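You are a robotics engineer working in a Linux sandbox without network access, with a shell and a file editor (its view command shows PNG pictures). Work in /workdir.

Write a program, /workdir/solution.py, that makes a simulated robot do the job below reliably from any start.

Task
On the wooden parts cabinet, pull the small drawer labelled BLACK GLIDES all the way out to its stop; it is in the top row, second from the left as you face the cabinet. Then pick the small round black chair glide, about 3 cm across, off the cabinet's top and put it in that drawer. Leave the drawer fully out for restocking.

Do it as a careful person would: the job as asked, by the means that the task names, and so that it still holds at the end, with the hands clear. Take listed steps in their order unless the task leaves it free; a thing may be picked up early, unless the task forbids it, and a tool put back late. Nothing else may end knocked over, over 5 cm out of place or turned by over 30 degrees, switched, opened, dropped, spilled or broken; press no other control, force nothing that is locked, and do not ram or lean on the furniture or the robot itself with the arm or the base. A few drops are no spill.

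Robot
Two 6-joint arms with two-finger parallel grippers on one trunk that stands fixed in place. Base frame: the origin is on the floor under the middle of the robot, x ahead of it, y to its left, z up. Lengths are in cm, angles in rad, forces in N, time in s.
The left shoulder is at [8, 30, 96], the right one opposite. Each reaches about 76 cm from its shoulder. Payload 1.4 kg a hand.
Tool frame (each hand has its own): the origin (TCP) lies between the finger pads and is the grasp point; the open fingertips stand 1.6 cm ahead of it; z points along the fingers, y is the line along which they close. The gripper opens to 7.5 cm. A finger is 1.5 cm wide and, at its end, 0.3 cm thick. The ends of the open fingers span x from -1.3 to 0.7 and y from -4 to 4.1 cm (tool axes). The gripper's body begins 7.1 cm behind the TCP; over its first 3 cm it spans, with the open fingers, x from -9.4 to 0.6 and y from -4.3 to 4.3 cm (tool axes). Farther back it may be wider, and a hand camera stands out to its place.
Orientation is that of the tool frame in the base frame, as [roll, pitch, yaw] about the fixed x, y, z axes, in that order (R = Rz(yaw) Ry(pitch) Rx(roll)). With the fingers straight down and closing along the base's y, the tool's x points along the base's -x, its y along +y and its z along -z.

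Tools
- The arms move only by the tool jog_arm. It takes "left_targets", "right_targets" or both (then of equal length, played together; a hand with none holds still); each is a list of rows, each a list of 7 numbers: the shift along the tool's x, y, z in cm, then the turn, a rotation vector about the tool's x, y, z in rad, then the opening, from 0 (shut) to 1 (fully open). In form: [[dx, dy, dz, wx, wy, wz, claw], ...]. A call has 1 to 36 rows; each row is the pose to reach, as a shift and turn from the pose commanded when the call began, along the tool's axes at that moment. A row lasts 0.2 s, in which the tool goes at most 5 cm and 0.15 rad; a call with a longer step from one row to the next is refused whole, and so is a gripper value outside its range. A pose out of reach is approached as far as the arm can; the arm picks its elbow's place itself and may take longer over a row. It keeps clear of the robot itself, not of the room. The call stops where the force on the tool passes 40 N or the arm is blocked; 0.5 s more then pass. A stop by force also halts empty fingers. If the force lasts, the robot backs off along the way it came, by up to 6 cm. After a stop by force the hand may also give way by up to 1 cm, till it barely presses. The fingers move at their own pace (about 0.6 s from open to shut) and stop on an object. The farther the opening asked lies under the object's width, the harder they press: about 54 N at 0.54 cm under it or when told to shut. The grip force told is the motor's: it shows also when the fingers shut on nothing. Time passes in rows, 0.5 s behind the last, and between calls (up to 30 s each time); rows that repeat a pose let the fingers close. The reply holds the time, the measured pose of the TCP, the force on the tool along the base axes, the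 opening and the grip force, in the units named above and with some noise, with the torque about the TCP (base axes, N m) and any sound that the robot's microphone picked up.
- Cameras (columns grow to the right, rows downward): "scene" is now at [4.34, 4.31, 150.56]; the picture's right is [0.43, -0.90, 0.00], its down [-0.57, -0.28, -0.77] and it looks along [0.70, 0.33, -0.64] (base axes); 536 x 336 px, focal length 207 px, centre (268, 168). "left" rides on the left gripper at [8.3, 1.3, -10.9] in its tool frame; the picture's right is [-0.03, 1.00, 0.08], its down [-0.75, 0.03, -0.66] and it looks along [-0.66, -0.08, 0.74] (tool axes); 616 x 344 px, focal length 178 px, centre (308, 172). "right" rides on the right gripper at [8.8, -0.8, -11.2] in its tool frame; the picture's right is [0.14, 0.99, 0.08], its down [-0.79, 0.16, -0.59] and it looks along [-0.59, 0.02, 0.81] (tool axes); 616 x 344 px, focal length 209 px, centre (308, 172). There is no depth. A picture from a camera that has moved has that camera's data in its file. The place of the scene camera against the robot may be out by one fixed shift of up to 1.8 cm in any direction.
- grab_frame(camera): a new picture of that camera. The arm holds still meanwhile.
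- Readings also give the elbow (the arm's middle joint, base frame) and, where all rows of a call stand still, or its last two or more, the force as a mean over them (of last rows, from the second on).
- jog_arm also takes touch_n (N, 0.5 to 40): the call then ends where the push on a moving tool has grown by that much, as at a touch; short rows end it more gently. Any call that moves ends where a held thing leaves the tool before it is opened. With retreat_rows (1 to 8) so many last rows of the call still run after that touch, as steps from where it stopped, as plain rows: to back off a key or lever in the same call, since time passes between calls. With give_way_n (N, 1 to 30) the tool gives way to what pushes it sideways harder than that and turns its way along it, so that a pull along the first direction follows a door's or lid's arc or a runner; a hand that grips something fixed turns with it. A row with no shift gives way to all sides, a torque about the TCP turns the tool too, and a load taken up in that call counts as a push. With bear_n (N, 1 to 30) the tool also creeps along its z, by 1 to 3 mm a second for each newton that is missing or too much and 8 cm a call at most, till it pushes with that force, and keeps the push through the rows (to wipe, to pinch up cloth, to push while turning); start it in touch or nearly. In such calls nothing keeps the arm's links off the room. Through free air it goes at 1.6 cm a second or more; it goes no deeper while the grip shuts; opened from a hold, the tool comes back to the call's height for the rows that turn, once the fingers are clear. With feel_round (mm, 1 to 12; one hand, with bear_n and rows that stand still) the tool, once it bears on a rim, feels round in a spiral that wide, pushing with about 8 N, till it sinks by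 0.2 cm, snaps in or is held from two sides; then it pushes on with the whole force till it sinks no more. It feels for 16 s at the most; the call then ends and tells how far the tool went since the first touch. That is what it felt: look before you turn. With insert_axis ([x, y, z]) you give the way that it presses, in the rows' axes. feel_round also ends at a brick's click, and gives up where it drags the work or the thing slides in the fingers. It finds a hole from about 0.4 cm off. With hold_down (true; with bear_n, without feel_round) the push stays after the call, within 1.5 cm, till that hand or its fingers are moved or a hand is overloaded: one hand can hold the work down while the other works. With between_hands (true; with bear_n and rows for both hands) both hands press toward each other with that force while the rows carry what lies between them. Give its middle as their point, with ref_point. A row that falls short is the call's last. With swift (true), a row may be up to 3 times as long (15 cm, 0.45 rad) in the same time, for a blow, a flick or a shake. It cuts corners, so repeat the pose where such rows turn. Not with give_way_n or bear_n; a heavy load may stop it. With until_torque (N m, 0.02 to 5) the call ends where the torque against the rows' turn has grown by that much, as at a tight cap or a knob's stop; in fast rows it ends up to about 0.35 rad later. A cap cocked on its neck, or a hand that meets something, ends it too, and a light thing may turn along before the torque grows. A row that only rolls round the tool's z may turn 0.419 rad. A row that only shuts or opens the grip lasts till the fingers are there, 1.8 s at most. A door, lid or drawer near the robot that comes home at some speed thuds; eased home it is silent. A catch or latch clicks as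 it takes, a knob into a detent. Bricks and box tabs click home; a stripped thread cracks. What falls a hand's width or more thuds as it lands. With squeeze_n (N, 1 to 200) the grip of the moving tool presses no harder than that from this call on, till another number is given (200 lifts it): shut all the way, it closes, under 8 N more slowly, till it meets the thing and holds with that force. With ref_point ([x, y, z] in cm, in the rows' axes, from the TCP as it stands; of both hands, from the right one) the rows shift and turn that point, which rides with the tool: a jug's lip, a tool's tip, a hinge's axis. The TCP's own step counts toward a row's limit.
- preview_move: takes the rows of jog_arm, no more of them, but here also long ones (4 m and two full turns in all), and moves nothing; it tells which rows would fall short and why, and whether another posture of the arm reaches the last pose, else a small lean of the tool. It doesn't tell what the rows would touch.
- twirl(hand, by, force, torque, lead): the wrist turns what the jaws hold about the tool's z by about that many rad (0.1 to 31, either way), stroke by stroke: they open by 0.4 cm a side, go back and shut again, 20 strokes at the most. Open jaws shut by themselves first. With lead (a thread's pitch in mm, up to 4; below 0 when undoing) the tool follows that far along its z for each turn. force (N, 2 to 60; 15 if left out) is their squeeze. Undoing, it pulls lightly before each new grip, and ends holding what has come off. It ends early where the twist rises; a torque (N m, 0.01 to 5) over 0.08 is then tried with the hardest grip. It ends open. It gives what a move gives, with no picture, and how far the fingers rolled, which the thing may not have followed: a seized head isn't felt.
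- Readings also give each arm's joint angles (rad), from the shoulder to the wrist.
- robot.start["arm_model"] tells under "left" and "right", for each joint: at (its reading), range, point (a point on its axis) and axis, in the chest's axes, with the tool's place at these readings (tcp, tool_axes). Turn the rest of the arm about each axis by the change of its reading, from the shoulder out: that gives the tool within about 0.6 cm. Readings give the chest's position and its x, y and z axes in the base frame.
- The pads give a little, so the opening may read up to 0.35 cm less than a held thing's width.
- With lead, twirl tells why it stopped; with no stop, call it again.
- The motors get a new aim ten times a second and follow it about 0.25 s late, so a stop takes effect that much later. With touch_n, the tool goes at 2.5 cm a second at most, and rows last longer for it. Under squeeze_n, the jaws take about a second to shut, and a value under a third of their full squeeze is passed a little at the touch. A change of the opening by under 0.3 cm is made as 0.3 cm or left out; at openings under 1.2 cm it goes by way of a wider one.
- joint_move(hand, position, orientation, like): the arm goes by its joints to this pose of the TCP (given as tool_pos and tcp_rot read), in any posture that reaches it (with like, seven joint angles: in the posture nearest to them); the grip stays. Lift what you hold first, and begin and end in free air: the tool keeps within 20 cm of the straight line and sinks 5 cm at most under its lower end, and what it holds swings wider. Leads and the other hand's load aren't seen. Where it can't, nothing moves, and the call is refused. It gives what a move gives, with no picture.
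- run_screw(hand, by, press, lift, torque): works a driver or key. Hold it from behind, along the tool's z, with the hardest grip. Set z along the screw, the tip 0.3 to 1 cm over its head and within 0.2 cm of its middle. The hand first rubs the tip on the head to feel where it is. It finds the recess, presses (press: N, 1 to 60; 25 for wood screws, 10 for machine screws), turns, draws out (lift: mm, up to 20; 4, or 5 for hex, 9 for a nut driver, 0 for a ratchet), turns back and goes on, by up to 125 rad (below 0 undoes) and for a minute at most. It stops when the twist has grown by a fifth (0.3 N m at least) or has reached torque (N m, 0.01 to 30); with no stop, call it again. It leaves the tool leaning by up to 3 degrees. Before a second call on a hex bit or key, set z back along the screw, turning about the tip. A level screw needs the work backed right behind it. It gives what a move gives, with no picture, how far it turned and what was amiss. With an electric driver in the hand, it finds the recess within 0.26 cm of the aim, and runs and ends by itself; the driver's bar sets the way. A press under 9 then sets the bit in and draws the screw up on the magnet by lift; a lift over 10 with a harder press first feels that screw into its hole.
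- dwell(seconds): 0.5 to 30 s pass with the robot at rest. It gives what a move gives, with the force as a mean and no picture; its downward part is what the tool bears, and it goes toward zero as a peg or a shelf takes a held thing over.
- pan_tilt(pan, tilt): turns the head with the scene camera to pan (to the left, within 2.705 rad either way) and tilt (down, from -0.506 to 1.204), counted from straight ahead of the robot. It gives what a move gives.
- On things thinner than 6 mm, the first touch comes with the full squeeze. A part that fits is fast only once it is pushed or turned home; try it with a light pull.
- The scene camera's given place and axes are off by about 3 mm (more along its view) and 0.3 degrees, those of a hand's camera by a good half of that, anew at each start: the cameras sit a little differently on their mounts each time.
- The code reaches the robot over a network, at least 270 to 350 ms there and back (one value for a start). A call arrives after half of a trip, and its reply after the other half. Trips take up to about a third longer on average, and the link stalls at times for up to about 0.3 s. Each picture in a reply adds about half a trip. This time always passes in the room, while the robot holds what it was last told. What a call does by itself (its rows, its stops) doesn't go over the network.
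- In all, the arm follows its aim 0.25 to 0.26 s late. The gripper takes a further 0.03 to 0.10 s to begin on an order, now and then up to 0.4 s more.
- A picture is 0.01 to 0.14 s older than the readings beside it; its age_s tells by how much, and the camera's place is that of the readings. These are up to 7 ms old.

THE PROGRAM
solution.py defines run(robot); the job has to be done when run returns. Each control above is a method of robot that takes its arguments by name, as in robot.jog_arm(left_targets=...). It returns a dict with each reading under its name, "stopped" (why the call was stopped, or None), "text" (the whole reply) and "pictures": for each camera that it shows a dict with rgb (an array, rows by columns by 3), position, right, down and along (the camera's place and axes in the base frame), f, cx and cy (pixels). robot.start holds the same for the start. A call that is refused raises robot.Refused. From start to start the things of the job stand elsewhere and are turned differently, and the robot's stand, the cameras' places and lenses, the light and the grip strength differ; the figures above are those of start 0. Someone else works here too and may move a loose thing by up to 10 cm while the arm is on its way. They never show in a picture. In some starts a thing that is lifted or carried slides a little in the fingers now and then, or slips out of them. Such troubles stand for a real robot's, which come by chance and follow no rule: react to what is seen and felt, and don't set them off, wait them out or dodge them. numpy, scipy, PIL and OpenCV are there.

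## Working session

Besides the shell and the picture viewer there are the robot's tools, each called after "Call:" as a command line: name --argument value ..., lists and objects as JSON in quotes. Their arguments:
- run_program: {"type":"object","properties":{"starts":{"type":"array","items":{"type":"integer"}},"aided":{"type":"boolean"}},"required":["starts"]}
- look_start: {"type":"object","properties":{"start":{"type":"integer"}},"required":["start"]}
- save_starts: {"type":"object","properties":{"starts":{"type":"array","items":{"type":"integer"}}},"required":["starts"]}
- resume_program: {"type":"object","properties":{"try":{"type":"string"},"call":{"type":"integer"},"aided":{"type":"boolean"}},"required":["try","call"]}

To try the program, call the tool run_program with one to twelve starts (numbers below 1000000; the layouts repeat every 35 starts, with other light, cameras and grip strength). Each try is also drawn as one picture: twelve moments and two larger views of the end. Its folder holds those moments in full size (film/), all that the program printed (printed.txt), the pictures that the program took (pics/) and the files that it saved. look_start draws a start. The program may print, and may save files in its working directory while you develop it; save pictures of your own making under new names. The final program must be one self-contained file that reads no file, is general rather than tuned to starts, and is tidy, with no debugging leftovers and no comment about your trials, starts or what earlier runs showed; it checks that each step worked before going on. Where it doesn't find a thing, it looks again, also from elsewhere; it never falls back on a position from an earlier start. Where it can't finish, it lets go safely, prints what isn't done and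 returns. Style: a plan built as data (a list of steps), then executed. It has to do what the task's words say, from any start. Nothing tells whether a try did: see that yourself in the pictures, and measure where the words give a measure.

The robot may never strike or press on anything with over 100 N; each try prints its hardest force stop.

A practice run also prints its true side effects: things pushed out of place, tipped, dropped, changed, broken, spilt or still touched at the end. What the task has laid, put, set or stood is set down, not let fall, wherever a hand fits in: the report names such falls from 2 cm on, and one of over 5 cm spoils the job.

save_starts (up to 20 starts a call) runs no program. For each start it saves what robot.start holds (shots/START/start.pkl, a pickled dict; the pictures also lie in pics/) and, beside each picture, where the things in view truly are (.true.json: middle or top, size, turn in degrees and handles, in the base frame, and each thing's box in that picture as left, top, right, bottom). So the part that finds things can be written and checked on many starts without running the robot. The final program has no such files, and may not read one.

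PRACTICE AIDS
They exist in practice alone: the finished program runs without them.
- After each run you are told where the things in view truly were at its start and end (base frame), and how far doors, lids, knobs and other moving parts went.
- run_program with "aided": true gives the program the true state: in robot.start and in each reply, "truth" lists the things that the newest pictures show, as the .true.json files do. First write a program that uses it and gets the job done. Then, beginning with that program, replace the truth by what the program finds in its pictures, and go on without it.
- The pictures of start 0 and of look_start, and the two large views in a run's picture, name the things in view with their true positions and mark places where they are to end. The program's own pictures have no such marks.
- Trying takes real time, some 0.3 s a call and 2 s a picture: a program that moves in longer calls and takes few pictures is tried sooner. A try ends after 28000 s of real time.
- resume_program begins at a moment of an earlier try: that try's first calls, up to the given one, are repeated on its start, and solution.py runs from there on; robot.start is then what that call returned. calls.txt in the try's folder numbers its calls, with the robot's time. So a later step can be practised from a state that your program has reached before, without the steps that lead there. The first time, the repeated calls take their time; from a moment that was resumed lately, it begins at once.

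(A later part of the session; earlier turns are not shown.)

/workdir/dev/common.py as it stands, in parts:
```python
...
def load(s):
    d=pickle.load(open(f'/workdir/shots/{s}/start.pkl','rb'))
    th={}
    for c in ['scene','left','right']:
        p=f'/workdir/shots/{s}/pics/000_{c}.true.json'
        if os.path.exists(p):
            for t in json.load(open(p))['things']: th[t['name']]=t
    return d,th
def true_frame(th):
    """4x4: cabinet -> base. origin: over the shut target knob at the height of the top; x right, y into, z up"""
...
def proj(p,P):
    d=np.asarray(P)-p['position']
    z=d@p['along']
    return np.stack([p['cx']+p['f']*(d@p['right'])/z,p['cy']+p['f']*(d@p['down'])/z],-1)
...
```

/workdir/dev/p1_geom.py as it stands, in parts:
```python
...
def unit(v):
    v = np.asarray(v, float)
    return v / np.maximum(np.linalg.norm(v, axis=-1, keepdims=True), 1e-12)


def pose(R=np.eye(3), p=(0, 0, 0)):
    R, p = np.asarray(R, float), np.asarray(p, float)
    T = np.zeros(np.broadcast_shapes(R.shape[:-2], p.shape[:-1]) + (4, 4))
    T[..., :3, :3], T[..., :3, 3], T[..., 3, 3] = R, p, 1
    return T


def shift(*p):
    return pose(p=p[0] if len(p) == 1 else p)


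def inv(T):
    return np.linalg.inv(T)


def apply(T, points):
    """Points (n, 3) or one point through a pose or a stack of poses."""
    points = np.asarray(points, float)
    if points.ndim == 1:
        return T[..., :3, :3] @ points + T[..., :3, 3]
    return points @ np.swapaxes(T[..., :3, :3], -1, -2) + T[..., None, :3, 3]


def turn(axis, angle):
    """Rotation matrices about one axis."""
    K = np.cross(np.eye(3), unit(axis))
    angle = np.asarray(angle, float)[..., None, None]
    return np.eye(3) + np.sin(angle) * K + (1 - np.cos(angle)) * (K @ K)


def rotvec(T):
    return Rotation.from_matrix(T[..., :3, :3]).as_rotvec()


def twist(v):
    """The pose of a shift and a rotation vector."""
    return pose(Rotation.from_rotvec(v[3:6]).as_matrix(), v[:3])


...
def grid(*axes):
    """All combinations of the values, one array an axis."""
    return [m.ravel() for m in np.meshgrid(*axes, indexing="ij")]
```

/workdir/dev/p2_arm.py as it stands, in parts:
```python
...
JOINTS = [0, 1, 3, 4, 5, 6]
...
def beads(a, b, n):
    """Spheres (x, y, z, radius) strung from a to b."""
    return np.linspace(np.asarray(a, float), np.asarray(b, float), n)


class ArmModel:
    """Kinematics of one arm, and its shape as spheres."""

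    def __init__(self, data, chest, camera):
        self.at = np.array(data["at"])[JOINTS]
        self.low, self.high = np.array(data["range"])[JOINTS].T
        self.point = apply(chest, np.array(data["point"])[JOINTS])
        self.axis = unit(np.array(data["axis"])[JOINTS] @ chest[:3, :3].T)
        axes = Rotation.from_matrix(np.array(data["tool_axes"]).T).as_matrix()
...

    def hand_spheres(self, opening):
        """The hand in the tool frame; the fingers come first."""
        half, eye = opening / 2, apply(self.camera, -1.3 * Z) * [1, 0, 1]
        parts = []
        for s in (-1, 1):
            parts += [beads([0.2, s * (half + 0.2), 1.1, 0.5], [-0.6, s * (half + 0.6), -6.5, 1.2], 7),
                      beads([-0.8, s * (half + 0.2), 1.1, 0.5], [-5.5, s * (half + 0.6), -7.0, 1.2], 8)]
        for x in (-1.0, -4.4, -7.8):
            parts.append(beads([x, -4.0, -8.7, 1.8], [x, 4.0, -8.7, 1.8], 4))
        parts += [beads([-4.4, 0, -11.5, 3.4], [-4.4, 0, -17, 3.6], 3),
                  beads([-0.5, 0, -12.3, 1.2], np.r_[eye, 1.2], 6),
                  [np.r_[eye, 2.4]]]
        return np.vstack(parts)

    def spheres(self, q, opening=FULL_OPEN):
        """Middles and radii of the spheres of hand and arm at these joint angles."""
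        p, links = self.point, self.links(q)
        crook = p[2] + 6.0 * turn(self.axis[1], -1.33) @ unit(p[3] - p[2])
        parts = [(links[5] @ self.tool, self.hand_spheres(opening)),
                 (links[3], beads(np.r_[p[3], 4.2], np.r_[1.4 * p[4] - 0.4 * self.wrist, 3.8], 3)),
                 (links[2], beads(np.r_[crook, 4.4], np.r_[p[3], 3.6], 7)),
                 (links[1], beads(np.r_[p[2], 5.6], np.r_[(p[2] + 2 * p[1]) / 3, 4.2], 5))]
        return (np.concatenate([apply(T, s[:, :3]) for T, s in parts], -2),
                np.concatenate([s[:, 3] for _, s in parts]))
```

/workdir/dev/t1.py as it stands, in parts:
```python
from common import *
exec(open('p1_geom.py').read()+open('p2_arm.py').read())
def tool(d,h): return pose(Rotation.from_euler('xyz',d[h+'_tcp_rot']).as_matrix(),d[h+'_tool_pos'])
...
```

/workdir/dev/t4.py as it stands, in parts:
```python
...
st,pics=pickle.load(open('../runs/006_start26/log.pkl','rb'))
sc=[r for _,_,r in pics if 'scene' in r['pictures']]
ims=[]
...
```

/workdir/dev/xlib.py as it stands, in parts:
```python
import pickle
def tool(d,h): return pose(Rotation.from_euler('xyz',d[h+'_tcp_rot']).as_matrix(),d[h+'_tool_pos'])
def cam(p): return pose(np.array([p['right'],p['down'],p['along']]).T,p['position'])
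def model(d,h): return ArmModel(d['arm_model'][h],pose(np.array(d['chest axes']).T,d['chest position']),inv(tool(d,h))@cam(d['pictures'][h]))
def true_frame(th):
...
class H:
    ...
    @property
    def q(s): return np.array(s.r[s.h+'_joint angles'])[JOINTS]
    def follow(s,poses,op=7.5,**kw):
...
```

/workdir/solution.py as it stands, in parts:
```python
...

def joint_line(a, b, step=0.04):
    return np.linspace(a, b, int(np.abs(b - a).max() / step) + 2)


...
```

View /workdir/pics/a.png

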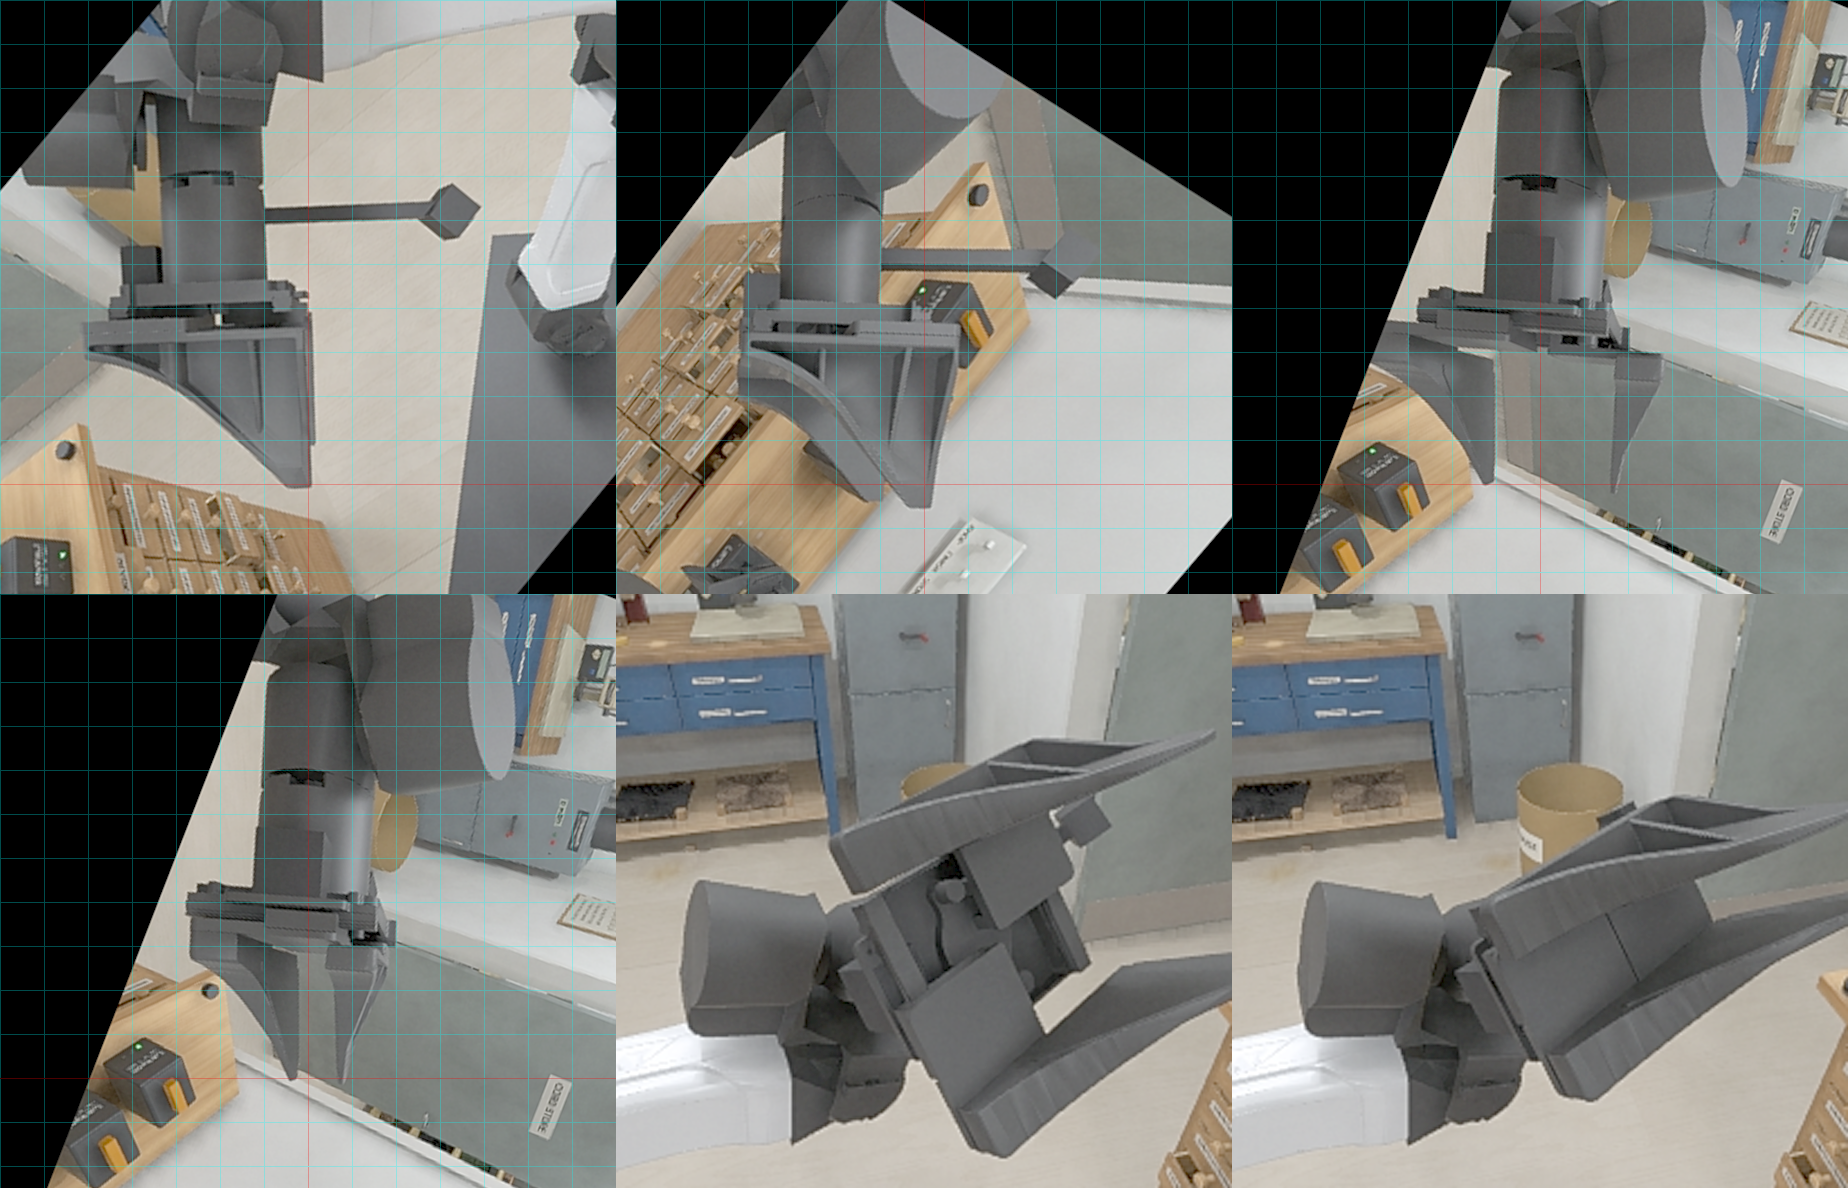

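```bash
cd /workdir/dev; python3 - <<'E'
s=open('p2_arm.py').read()
a=s.index('    def hand_spheres'); 
s=s[:a]+'''    def hand_spheres(self, opening):
        """The hand in the tool frame; the fingers come first."""
        eye = apply(self.camera, -1.1 * Z) * [1, 0, 1]
        finger = FINGER + [0, opening / 2, 0, 0]
        rails = [beads([x, -3.3, -7.6, 1.2], [x, 3.3, -7.6, 1.2], 5) for x in (-0.4, -3.0, -5.8, -8.4)]
        return np.vstack([finger, finger * [1, -1, 1, 1], *rails,
                          beads([-4.9, 0, -10.5, 3.4], [-4.4, 0, -17, 3.4], 4),
                          beads([-0.5, 0, -11.8, 0.9], np.r_[eye, 0.9], 7), np.r_[eye, 2.0]])

    def spheres(self, q, opening):
        """Middles and radii of the spheres of hand and arm at these joint angles."""
        p, links = self.point, self.links(q)
        crook = p[2] + 6.0 * turn(self.axis[1], -1.33) @ unit(p[3] - p[2])
        motor = p[4] + 0.25 * (p[4] - self.wrist)
        parts = [(links[5] @ self.tool, self.hand_spheres(opening)),
                 (links[3], beads(np.r_[p[3], 4.4], np.r_[motor, 4.0], 3)),
                 (links[2], beads(np.r_[crook, 4.4], np.r_[p[3], 3.6], 7)),
                 (links[1], beads(np.r_[p[2], 5.6], np.r_[(p[2] + 2 * p[1]) / 3, 4.2], 5))]
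        return (np.concatenate([apply(T, s[:, :3]) for T, s in parts], -2),
                np.concatenate([s[:, 3] for _, s in parts]))


'''
s=s.replace('''class ArmModel:''','''def finger_spheres():
    """The rim of one finger, its pad at y = 0: a straight front and a back that widens like a ramp."""
    rim = np.array([[0.4, -6.4], [0.4, 1.35], [-0.8, 1.35], [-5.4, -2.8], [-7.4, -4.0], [-9.2, -4.6], [-9.2, -6.4]])
    run = np.r_[0, np.cumsum(np.linalg.norm(np.diff(rim, axis=0), axis=1))]
    at = np.r_[np.linspace(0, run[1], 8), np.linspace(run[2], run[5], 11), run[6]]
    x, z = np.interp(at, run, rim[:, 0]), np.interp(at, run, rim[:, 1])
    thick = np.interp(z, [-4.5, 1.35], [2.1, 0.2])
    return np.vstack([np.c_[x, y, z, np.full(len(x), 0.25)] for y in (np.full(len(x), 0.2), thick)])


FINGER = finger_spheres()


class ArmModel:''')
open('p2_arm.py','w').write(s)
s=open('p3_room.py').read()
b=s[s.index('def joint_line'):]
open('p5_path.py','w').write('# ---------------------------------------------------------------- paths\n\n'+b)
E
cat > p3_room.py <<'E'
# ---------------------------------------------------------------- the cabinet's model
# Cabinet frame: x to the right as one faces it, y into it, z up. The origin lies on
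# the top, over the knob of the wanted drawer when that is shut.

TOP_X, TOP_Y, TOP_Z = (-24.0, 66.0), (-3.0, 27.0), (-2.3, 0.0)
BODY_X, BODY_Y, HEIGHT = (-22.3, 64.3), (2.8, 27.0), 95.5
PITCH = np.array([14.0, 0.0, -8.5])
DRAWERS = [(column, row) for row in range(6) for column in range(-1, 5)]
WANTED = DRAWERS.index((0, 0))
FRONT_X, FRONT_Y, FRONT_Z = (-6.8, 6.8), (2.0, 2.8), (-10.9, -3.1)
LABEL_X, LABEL_Z = (-5.53, 5.53), (-6.72, -4.9)
INNER_X, FLOOR_Z, RIM_Z = (-6.1, 6.1), -10.07, -4.0
KNOB, KNOB_RADIUS = np.array([0.0, 0.0, -8.27]), 1.1
TRAVEL = 16.4
BATTERY = ((-3.5, 3.5), (-5.0, 5.0), (0.0, 8.8))
BATTERY_GRIP = ((-0.9, 0.9), (-3.5, 3.5), (8.8, 10.1))
WOOD, PAPER, DARK, OTHER = range(4)


class Boxes:
    """A set of boxes, to cast rays at and to keep clear of."""

    def __init__(self):
        self.poses, self.halves, self.stuff, self.drawer, self.outlined = [], [], [], [], []

    def add(self, xs, ys, zs, frame=np.eye(4), stuff=WOOD, drawer=-1, outlined=False):
        span = np.array([xs, ys, zs], float)
        self.poses.append(frame @ shift(span.mean(1)))
        self.halves.append(np.abs(span[:, 1] - span[:, 0]) / 2)
        self.stuff.append(stuff)
        self.drawer.append(drawer)
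        self.outlined.append(outlined)
        return self

    def distance(self, points):
        """Signed distance of points from the nearest box."""
        flat = points.reshape(-1, 3).T.astype(np.float32)
        nearest = np.full(flat.shape[1], np.inf, np.float32)
        for T, half in zip(np.float32(self.poses), np.float32(self.halves)):
            d = np.abs(T[:3, :3].T @ (flat - T[:3, 3:])) - half[:, None]
            nearest = np.minimum(nearest, np.sqrt((np.maximum(d, 0) ** 2).sum(0)) + np.minimum(d.max(0), 0))
        return nearest.reshape(points.shape[:-1])

    def cast(self, origin, rays):
        """For each ray: how far it goes, what it meets, and a number for the face that it meets."""
        depth, stuff, face = np.full(len(rays), np.inf), np.full(len(rays), OTHER), np.full(len(rays), -1)
        for k, (T, half) in enumerate(zip(self.poses, self.halves)):
            start, d = (origin - T[:3, 3]) @ T[:3, :3], T[:3, :3].T @ rays.T + 1e-12
            a, b = (-half - start)[:, None] / d, (half - start)[:, None] / d
            entries = np.minimum(a, b)
            enter = entries.max(0)
            hit = (enter <= np.maximum(a, b).min(0)) & (enter > 0) & (enter < depth)
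            depth[hit], stuff[hit], face[hit] = enter[hit], self.stuff[k], 3 * k + entries[:, hit].argmax(0)
        return depth, stuff, face

    def edges(self, spacing=0.4):
        """Points on the edges of the outlined boxes, their directions, edge numbers and drawers."""
        parts = []
        for k in np.flatnonzero(self.outlined):
            T, half = self.poses[k], self.halves[k]
            for axis in np.flatnonzero(half > 0.5):
                along = np.eye(3)[axis]
                n = int(2 * half[axis] / spacing) + 1
                steps = np.outer(np.linspace(0.4 - half[axis], half[axis] - 0.4, n), along)
                for corner in np.unique(CORNERS * half * (1 - along), axis=0):
                    parts.append((apply(T, corner + steps), np.tile(T[:3, axis], (n, 1)),
                                  np.full(n, len(parts)), np.full(n, self.drawer[k])))
        return [np.concatenate(column) for column in zip(*parts)]


CORNERS = np.array(grid([-1, 1], [-1, 1], [-1, 1])).T


class Cabinet:
    """What is known of the cabinet and the things on it."""

    def __init__(self, frame):
        self.frame = frame
        self.out = np.zeros(len(DRAWERS))
        self.batteries = []

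    def drawer_frame(self, k):
        column, row = DRAWERS[k]
        return shift(PITCH * [column, 0, row] - self.out[k] * Y)

    def add_tray(self, boxes, k):
        """A drawer as a front, a floor and two sides."""
        frame, length = self.drawer_frame(k), (FRONT_Y[1], FRONT_Y[1] + 20)
        boxes.add(FRONT_X, FRONT_Y, FRONT_Z, frame, drawer=k, outlined=self.out[k] > 8)
        boxes.add(INNER_X, length, (FLOOR_Z - 0.5, FLOOR_Z), frame)
        for side in (-1, 1):
            boxes.add(side * (INNER_X[1] + np.array([0, 0.5])), length, (FLOOR_Z - 0.5, RIM_Z), frame)

    def add_batteries(self, boxes):
        for frame in self.batteries:
            boxes.add(*BATTERY, frame, DARK, outlined=True).add(*BATTERY_GRIP, frame)

    def looks(self):
        """The boxes that a camera sees."""
        boxes = Boxes().add(TOP_X, TOP_Y, TOP_Z, outlined=True)
        boxes.add(BODY_X, BODY_Y, (-HEIGHT, TOP_Z[0]), outlined=True)
        for k in range(len(DRAWERS)):
            frame = self.drawer_frame(k)
            boxes.add(LABEL_X, (FRONT_Y[0] - 0.01,) * 2, LABEL_Z, frame, PAPER, k, True)
            boxes.add((-1.1, 1.1), (-0.8, 0.8), (-1.1, 1.1), frame @ shift(KNOB))
            if k == WANTED:
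                self.add_tray(boxes, k)
            else:
                boxes.add(FRONT_X, (FRONT_Y[0], 20), FRONT_Z, frame)
        self.add_batteries(boxes)
        return boxes


E
cat > p4_see.py <<'E'
# ---------------------------------------------------------------- seeing

BINS = 16


def sample(image, pixels):
    """Values of an image between its pixels."""
    return ndimage.map_coordinates(image, [pixels[..., 1], pixels[..., 0]], order=1, mode="nearest")


class View:
    """One picture. Its tint (red over blue) tells wood from labels, wall, floor and dark things."""

    def __init__(self, picture, spheres):
        self.rgb = np.asarray(picture["rgb"], np.float32)
        self.pose = pose(np.array([picture[k] for k in ("right", "down", "along")]).T, picture["position"])
        self.f, self.centre = picture["f"], np.array([picture["cx"], picture["cy"]]) - 0.5
        self.size = np.array(self.rgb.shape[1::-1])
        self.tint = cv2.GaussianBlur(np.log((self.rgb[..., 0] + 12) / (self.rgb[..., 2] + 12)), (0, 0), 0.9)
        self.light = cv2.GaussianBlur(np.log(self.rgb.mean(2) + 25), (0, 0), 0.9)
        self.hidden = self.cover(*spheres)
        self.edge_distance = np.array([self.distances(self.tint, True), self.distances(self.light, False)])

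    def cover(self, middles, radii):
        """The pixels behind spheres given in the base frame."""
        mask = np.zeros(self.rgb.shape[:2], np.uint8)
        local = apply(inv(self.pose), middles)
        for middle, radius in zip(local, radii):
            if middle[2] > radius + 1:
                rim = middle + radius * turn(middle, np.linspace(0, 2 * np.pi, 12)) @ unit(np.cross(middle, X))
                cv2.fillConvexPoly(mask, np.int32(self.project(np.eye(4), rim).round()), 1)
        return mask > 0

    def distances(self, image, signed):
        """For each direction, every pixel's distance from the nearest edge that rises that way."""
        gx, gy = (cv2.Sobel(image, cv2.CV_32F, 1 - k, k) / 8 for k in (0, 1))
        least = 1000 * max(0.012, 3 * np.median(np.hypot(gx, gy)))
        edge = (cv2.Canny(np.int16(1000 * gx), np.int16(1000 * gy), least, 1.6 * least, L2gradient=True) > 0)
        edge &= ~self.hidden
        heading, maps = np.arctan2(gy, gx), []
        for k in range(BINS):
            agree = np.cos(heading - 2 * np.pi * k / BINS)
            chosen = edge & ((agree if signed else np.abs(agree)) > 0.91)
            maps.append(np.minimum(cv2.distanceTransform(np.uint8(~chosen), cv2.DIST_L2, 3), 99))
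        return maps

    def project(self, eye, points):
        """Pixels of points, for a camera at the pose (or poses) eye in the points' frame."""
        local = apply(inv(eye), points)
        return self.f * local[..., :2] / np.maximum(local[..., 2:], 1e-3) + self.centre

    def rays(self, eye, pixels):
        flat = (np.asarray(pixels, float) - self.centre) / self.f
        return unit(np.concatenate([flat, np.ones_like(flat[..., :1])], -1)) @ eye[:3, :3].T

    def on_level(self, eye, pixels, z):
        """Where the rays of pixels meet a level plane."""
        rays = self.rays(eye, pixels)
        return eye[:3, 3] + rays * (z - eye[2, 3]) / np.minimum(rays[..., 2:], -1e-3)

    def index(self, pixels):
        """Row and column of pixels, and whether the picture shows the room there."""
        clipped = np.clip(pixels, 2, self.size - 3)
        column, row = np.moveaxis(np.int32(clipped + 0.5), -1, 0)
        return row, column, (clipped == pixels).all(-1) & ~self.hidden[row, column]

    def nearness(self, pixels, normals, crease, width, unseen=0.0):
        """1 on an edge with that normal, falling off over the given width."""
        row, column, shown = self.index(pixels)
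        bins = np.int32(np.rint(np.arctan2(normals[..., 1], normals[..., 0]) * BINS / (2 * np.pi))) % BINS
        away = self.edge_distance[np.int32(crease), bins, row, column]
        return np.where(shown, 1 / (1 + (away / width) ** 2), unseen)


class Outline:
    """The model's edges that a camera should see, with normals that point to the wooden side."""

    def __init__(self, view, eye, boxes, border=0):
        points, along, edge, drawer = boxes.edges()
        pixels = view.project(eye, points)
        keep = np.flatnonzero(((pixels > -border) & (pixels < view.size + border)).all(1))
        keep = keep[np.unique(np.c_[edge[keep], pixels[keep] // 5], axis=0, return_index=True)[1]]
        points, along, drawer, pixels = points[keep], along[keep], drawer[keep], pixels[keep]
        normals = unit(view.project(eye, points + 0.01 * along) - pixels)[:, ::-1] * [1, -1]
        depth, stuff, face = map(np.array, zip(*[
            boxes.cast(eye[:3, 3], view.rays(eye, pixels + side * normals)) for side in (1.2, -1.2, 0)]))
        wooden = stuff[:2] == WOOD
        keep = (depth[2] > np.linalg.norm(points - eye[:3, 3], axis=1) - 0.15) & (face[0] != face[1])
        keep &= (stuff[:2] != DARK).any(0)
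        normals[wooden[1]] *= -1
        self.points, self.normals, self.drawer = points[keep], normals[keep], drawer[keep]
        self.crease = (wooden[0] == wooden[1])[keep]

    def match(self, view, pixels, reach):
        """The picture's edges next to these pixels, and a weight for each."""
        steps = np.arange(-reach - 1, reach + 1.1, 0.5)
        across = pixels[:, None] + steps[:, None] * self.normals[:, None]
        sideways = self.normals[:, None, ::-1] * [1, -1]
        tint, light = (np.gradient(np.mean([sample(image, across + k * sideways) for k in (-1.5, 0, 1.5)], 0),
                                   0.5, axis=1) for image in (view.tint, view.light))
        rise = ndimage.gaussian_filter1d(np.where(self.crease[:, None], np.abs(light), tint), 1.0, axis=1)
        best = np.clip((rise * (1 - 0.3 * (steps / reach) ** 2)).argmax(1), 1, len(steps) - 2)
        before, peak, after = (rise[np.arange(len(rise)), best + k] for k in (-1, 0, 1))
        nudge = 0.25 * (after - before) / np.maximum(2 * peak - before - after, 1e-6)
        found = pixels + (steps[best] + np.clip(nudge, -1, 1))[:, None] * self.normals
        weight = np.clip(peak / 0.015 - 0.7, 0, 1) * (np.abs(nudge) < 1) * view.index(found)[2]
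        return found, weight * np.where(self.crease, 0.5, 1)


def anneal(score, spread, widths, count=1200):
    """The offsets, about as wide as spread, that make score(offsets, width) greatest."""
    rng = np.random.default_rng(0)
    kept = np.zeros((1, len(spread)))
    for k, width in enumerate(widths):
        tries = kept[rng.integers(len(kept), size=count)]
        tries = np.vstack([kept, tries + rng.normal(size=tries.shape) * spread * 0.55 ** k])
        merit = score(tries, width) - 0.002 * ((tries / spread) ** 2).sum(1)
        kept = tries[np.argsort(-merit)[:25]]
    return kept[0]


def measure_drawers(view, eye, cabinet):
    """Slides each drawer's label along its runner to where the picture shows it."""
    outline = Outline(view, eye, cabinet.looks())
    for k in range(len(DRAWERS)):
        own = (outline.drawer == k) & ~outline.crease
        if own.sum() < 8:
            continue
        outs = np.arange(max(0, cabinet.out[k] - 4), min(TRAVEL + 1, max(4, cabinet.out[k] + 1.5)), 0.1)
        pixels = view.project(eye, outline.points[own] - (outs - cabinet.out[k])[:, None, None] * Y)
        merit = view.nearness(pixels, outline.normals[own], 0, 1.5, 0.3).mean(1)
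        merit[outs == 0] += 0.06
        if merit.max() > 0.55:
            cabinet.out[k] = outs[merit.argmax()]


def fit_eye(view, eye, cabinet, pivot, spread, widths=(10, 7, 5, 3, 2, 2)):
    """Fits the camera's pose in the cabinet frame, from a guess that may be out by spread about pivot.

    Gives the pose and the share of the model's edges that lie on edges of the picture.
    """
    def moved(offsets):
        return shift(pivot) @ twist(offsets) @ shift(-pivot) @ eye

    offsets, spread = np.zeros(6), np.asarray(spread, float)
    outline = Outline(view, eye, cabinet.looks(), 20)
    if len(outline.points) < 40:
        return eye, 0.0
    few = slice(None, None, len(outline.points) // 350 + 1)
    if widths:
        offsets = anneal(lambda tries, width: view.nearness(
            view.project(moved(tries), outline.points[few]), outline.normals[few], outline.crease[few],
            width, 0.4).mean(1), spread, widths)
    for reach in (4, 2):
        measure_drawers(view, moved(offsets), cabinet)
        outline = Outline(view, moved(offsets), cabinet.looks())
        found, weight = outline.match(view, view.project(moved(offsets), outline.points), reach)

        def misses(v):
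            return ((view.project(moved(v), outline.points) - found) * outline.normals).sum(1)

        for _ in range(4):
            trust = 0.7 * np.sqrt(weight / (1 + (misses(offsets) * 3 / reach) ** 2) ** 2)
            offsets = optimize.least_squares(lambda v: np.r_[trust * misses(v), v / spread], offsets,
                                             x_scale=spread, max_nfev=3).x
    shown = view.index(found)[2] & ~outline.crease
    agree = (weight > 0.2) & (np.abs(misses(offsets)) < 1.2) & shown
    return moved(offsets), agree.sum() / max(shown.sum(), 60)


def cabinet_guesses(view, count=6):
    """Cabinet frames, within the arms' reach, whose silhouette fits the picture best."""
    hull = Boxes().add(TOP_X, TOP_Y, TOP_Z, outlined=True).add(BODY_X, BODY_Y, (-HEIGHT, 0), outlined=True)
    points, along, edge, _ = hull.edges(6.0)
    keep = np.where(edge < 12, points[:, 2] > -0.1, points[:, 2] < -12)
    keep &= (edge < 12) | (np.arange(len(edge)) % 2 == 0)
    points, along, box = points[keep], along[keep], edge[keep] // 12
    faces = np.sign(points - np.array(hull.poses)[box, :3, 3]) * (1 - along)
    x, y = grid(np.arange(25, 100, 2.5), np.arange(-60, 80, 2.5))
    guesses = []
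    for yaw in np.radians(np.arange(-110, 130, 3)):
        frames = pose(turn(Z, yaw), np.c_[x, y, np.full(len(x), HEIGHT)])
        eyes = inv(frames) @ view.pose
        rim = (((eyes[:, None, :3, 3] - points) * faces > 0).sum(-1) == 1)
        pixels = view.project(eyes, points)
        tangents = view.project(eyes, points + along) - pixels
        normals = tangents[..., ::-1] * [1, -1]
        normals *= np.sign(((view.project(eyes, points - faces) - pixels) * normals).sum(-1, keepdims=True))
        length = np.minimum(np.linalg.norm(tangents, axis=-1) * (1 + box), 2.5)
        merit = ((view.nearness(pixels, normals, 0, 4.0, 0.3) - 0.35) * rim * length).sum(1)
        guesses += [(merit[k], frames[k]) for k in np.argsort(-merit)[:6]]
    chosen = []
    for _, frame in sorted(guesses, key=lambda guess: -guess[0]):
        if all(np.abs(apply(frame, points) - apply(other, points)).max() > 7 for other in chosen):
            chosen.append(frame)
            if len(chosen) == count:
                break
    return chosen


def fit_cabinet(view, cabinet, slack):
    """Brings the cabinet's frame in line with a picture of the head camera."""
    spread = [slack, slack, 0.8, 0.004, 0.004, 0.02 * slack]
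    eye, quality = fit_eye(view, inv(cabinet.frame) @ view.pose, cabinet, 10 * X, spread, (4, 3, 2, 1.5))
    frame = view.pose @ inv(eye)
    cabinet.frame = pose(turn(Z, np.arctan2(frame[1, 0], frame[0, 0])), frame[:3, 3])
    return eye, quality


E
python3 - <<'E'
s=open('p1_geom.py').read()
s=s.replace("Rotation.from_rotvec(v[3:6]).as_matrix(), v[:3]","Rotation.from_rotvec(v[..., 3:]).as_matrix(), v[..., :3]")
open('p1_geom.py','w').write(s)
E
cat > lib.py <<'E'
from common import *
import glob,sys,time
for f in sorted(glob.glob('/workdir/dev/p[0-9]*_*.py')): exec(compile(open(f).read(),f,'exec'))
def tool(d,h): return pose(Rotation.from_euler('xyz',d[h+'_tcp_rot']).as_matrix(),d[h+'_tool_pos'])
def cam(p): return pose(np.array([p['right'],p['down'],p['along']]).T,p['position'])
def model(d,h): return ArmModel(d['arm_model'][h],pose(np.array(d['chest axes']).T,d['chest position']),inv(tool(d,h))@cam(d['pictures'][h]))
def sph(d,pad=1.5):
    s=[model(d,h).spheres(np.array(d[h+'_joint angles'])[JOINTS],7.5) for h in ('left','right')]
    return np.vstack([a for a,_ in s]),np.concatenate([b for _,b in s])+pad
def draw(view,eye,cab,S=2,text=''):
    im=cv2.resize(view.rgb,None,fx=S,fy=S,interpolation=cv2.INTER_CUBIC).clip(0,255).astype(np.uint8)
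    cs,_=cv2.findContours(cv2.resize(np.uint8(view.hidden),None,fx=S,fy=S),cv2.RETR_LIST,cv2.CHAIN_APPROX_SIMPLE); cv2.drawContours(im,cs,-1,(0,100,255),1)
    o=Outline(view,eye,cab.looks()); px=view.project(eye,o.points); f,w=o.match(view,px,2)
    good=(w>.2)&(np.abs(((f-px)*o.normals).sum(1))<1.2)
    for p,g,c,sh in zip((px+.5)*S,good,o.crease,view.index(px)[2]):
        if sh: cv2.circle(im,(int(p[0]),int(p[1])),1 if S>1 else 0,((0,255,255) if c else (0,255,0)) if g else ((255,0,255) if c else (255,0,0)),-1)
    cv2.putText(im,text,(4,14),0,.45,(255,255,0),1)
    return im
def sheet(ims,name,cols=3):
    h=max(i.shape[0] for i in ims); w=max(i.shape[1] for i in ims)
    W=Image.new('RGB',(w*cols,h*((len(ims)+cols-1)//cols)))
    for i,im in enumerate(ims): W.paste(Image.fromarray(im),((i%cols)*w,(i//cols)*h))
    W.save(f'/workdir/pics/{name}.png')
E
cat > t5.py <<'E'
from lib import *
ims=[];out={}
for s in eval(sys.argv[1]):
    d,th=load(s); t0=time.time()
    v=View(d['pictures']['scene'],sph(d)); G=cabinet_guesses(v,4); t1=time.time()
    R=[]
    for g in G:
        c=Cabinet(g); e,q=fit_cabinet(v,c,2.0); R.append((q,c,e))
    q,c,e=max(R,key=lambda r:r[0])
    err=inv(true_frame(th))@c.frame if 'black glides drawer' in th else np.eye(4)
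    print(s,[round(float(r[0]),2) for r in R],err[:3,3].round(2),np.degrees(rotvec(err))[2].round(2),round(c.out[WANTED],1),th and th['black glides drawer']['now'],round(t1-t0,1),round(time.time()-t1,1),flush=True)
    ims.append(draw(v,e,c,text=str(s))); out[s]=(c.frame,c.out,e)
sheet(ims[:4],'a',2)
pickle.dump(out,open('fits.pkl','wb'))
E
python3 t5.py "range(35)"
```

```text
0 [0.79, 0.77, 0.79, 0.76] [ 0.48 -1.2   0.32] -0.37 0.0 0.0 2.6 0.8
1 [0.8, 0.83, 0.41, 0.83] [ 0.3   1.05 -0.14] -0.27 0.0 2.57 2.4 0.8
2 [0.82, 0.82, 0.81, 0.82] [ 1.01  1.05 -0.26] 0.11 0.0 2.57 2.5 0.8
3 [0.88, 0.49, 0.9, 0.73] [ 0.54 -1.26  0.38] -0.09 0.0 2.57 2.4 0.7
4 [0.79, 0.78, 0.76, 0.8] [ 0.66 -0.34  0.71] -0.14 0.0 2.89 2.4 0.8
5 [0.76, 0.73, 0.72, 0.38] [ 0.7  -1.68  1.61] -0.07 0.0 3.03 2.4 0.7
6 [0.79, 0.78, 0.47, 0.76] [-0.18  0.33  0.35] 0.32 0.0 3.0 2.4 0.7
7 [0.83, 0.53, 0.53, 0.83] [0.05 0.96 0.62] -0.03 0.0 0.0 2.4 0.8
8 [0.83, 0.5, 0.84, 0.84] [-0.7   0.81  0.53] 0.34 0.0 2.94 2.4 0.7
9 [0.7, 0.7, 0.72, 0.22] [-0.95  1.15 -0.18] -0.22 0.0 0.0 2.3 0.7
10 [0.89, 0.89, 0.88, 0.79] [-0.32 -0.61  0.15] -0.15 0.0 0.0 2.2 0.7
11 [0.86, 0.71, 0.82, 0.32] [-0.3  -0.71  0.26] 0.29 0.0 3.1 2.2 0.7
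12 [0.63, 0.61, 0.21, 0.22] [41.32 23.68 -0.  ] 179.73 0.0 0.0 2.2 0.6
13 [0.74, 0.73, 0.8, 0.2] [-0.96  0.    0.76] -0.02 0.0 0.0 2.3 0.7
14 [0.73, 0.47, 0.21, 0.73] [-0.61  0.44  0.57] -0.01 0.0 0.0 2.3 0.7
15 [0.9, 0.5, 0.9, 0.5] [-2.2  -0.51  0.65] 0.27 0.0 0.0 2.3 0.7
16 [0.8, 0.8, 0.5, 0.63] [-0.88  0.99  0.18] 0.05 0.0 0.0 2.3 0.7
17 [0.88, 0.89, 0.54, 0.56] [ 0.65  1.2  -0.25] -0.26 0.0 0.0 2.3 0.7
18 [0.73, 0.75, 0.73, 0.74] [0. 0. 0.] 0.0 0.0 {} 2.3 0.7
19 [0.8, 0.79, 0.68, 0.79] [-0.55  1.29  0.23] 0.04 0.0 2.68 2.3 0.7
20 [0.9, 0.9, 0.44, 0.67] [-0.95 -0.47  0.05] 0.16 0.0 2.59 2.2 0.7
21 [0.86, 0.85, 0.86, 0.86] [-0.76  1.63  0.85] 0.11 0.0 0.0 2.4 0.7
22 [0.84, 0.85, 0.44, 0.81] [-1.49  0.04  0.25] 0.13 0.0 3.16 2.3 0.7
23 [0.84, 0.76, 0.52, 0.51] [ 1.65  0.75 -0.1 ] -0.05 0.0 2.78 2.3 0.7
24 [0.88, 0.77, 0.64, 0.8] [ 0.81 -0.08  0.48] 0.09 0.0 0.0 2.4 0.7
25 [0.84, 0.84, 0.68, 0.85] [-0.25 -1.18  0.58] 0.31 0.0 0.0 2.3 0.8
26 [0.56, 0.55, 0.43, 0.23] [41.22 23.62  0.69] 179.74 0.0 2.78 2.4 0.6
27 [0.89, 0.56, 0.89, 0.89] [ 1.13 -0.57  0.53] -0.02 0.0 0.0 2.4 0.7
28 [0.77, 0.78, 0.74, 0.61] [ 0.63 -1.18  0.11] -0.39 0.0 0.0 2.3 0.8
29 [0.82, 0.67, 0.49, 0.5] [-0.57 -0.28  0.29] -0.16 0.0 2.93 2.3 0.7
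30 [0.75, 0.57, 0.39, 0.73] [1.09 0.78 0.69] -0.4 0.0 0.0 2.2 0.6
31 [0.92, 0.9, 0.79, 0.4] [-0.37  1.23 -0.6 ] -0.61 0.0 3.14 2.2 0.7
32 [0.85, 0.83, 0.56, 0.85] [-0.59 -1.37  0.53] 0.32 0.0 0.0 2.2 0.7
33 [0.83, 0.65, 0.62, 0.82] [ 0.95  0.53 -0.07] 0.19 0.0 0.0 2.3 0.7
34 [0.86, 0.89, 0.56, 0.87] [0.88 0.48 0.15] 0.15 0.0 2.8 2.2 0.6
```

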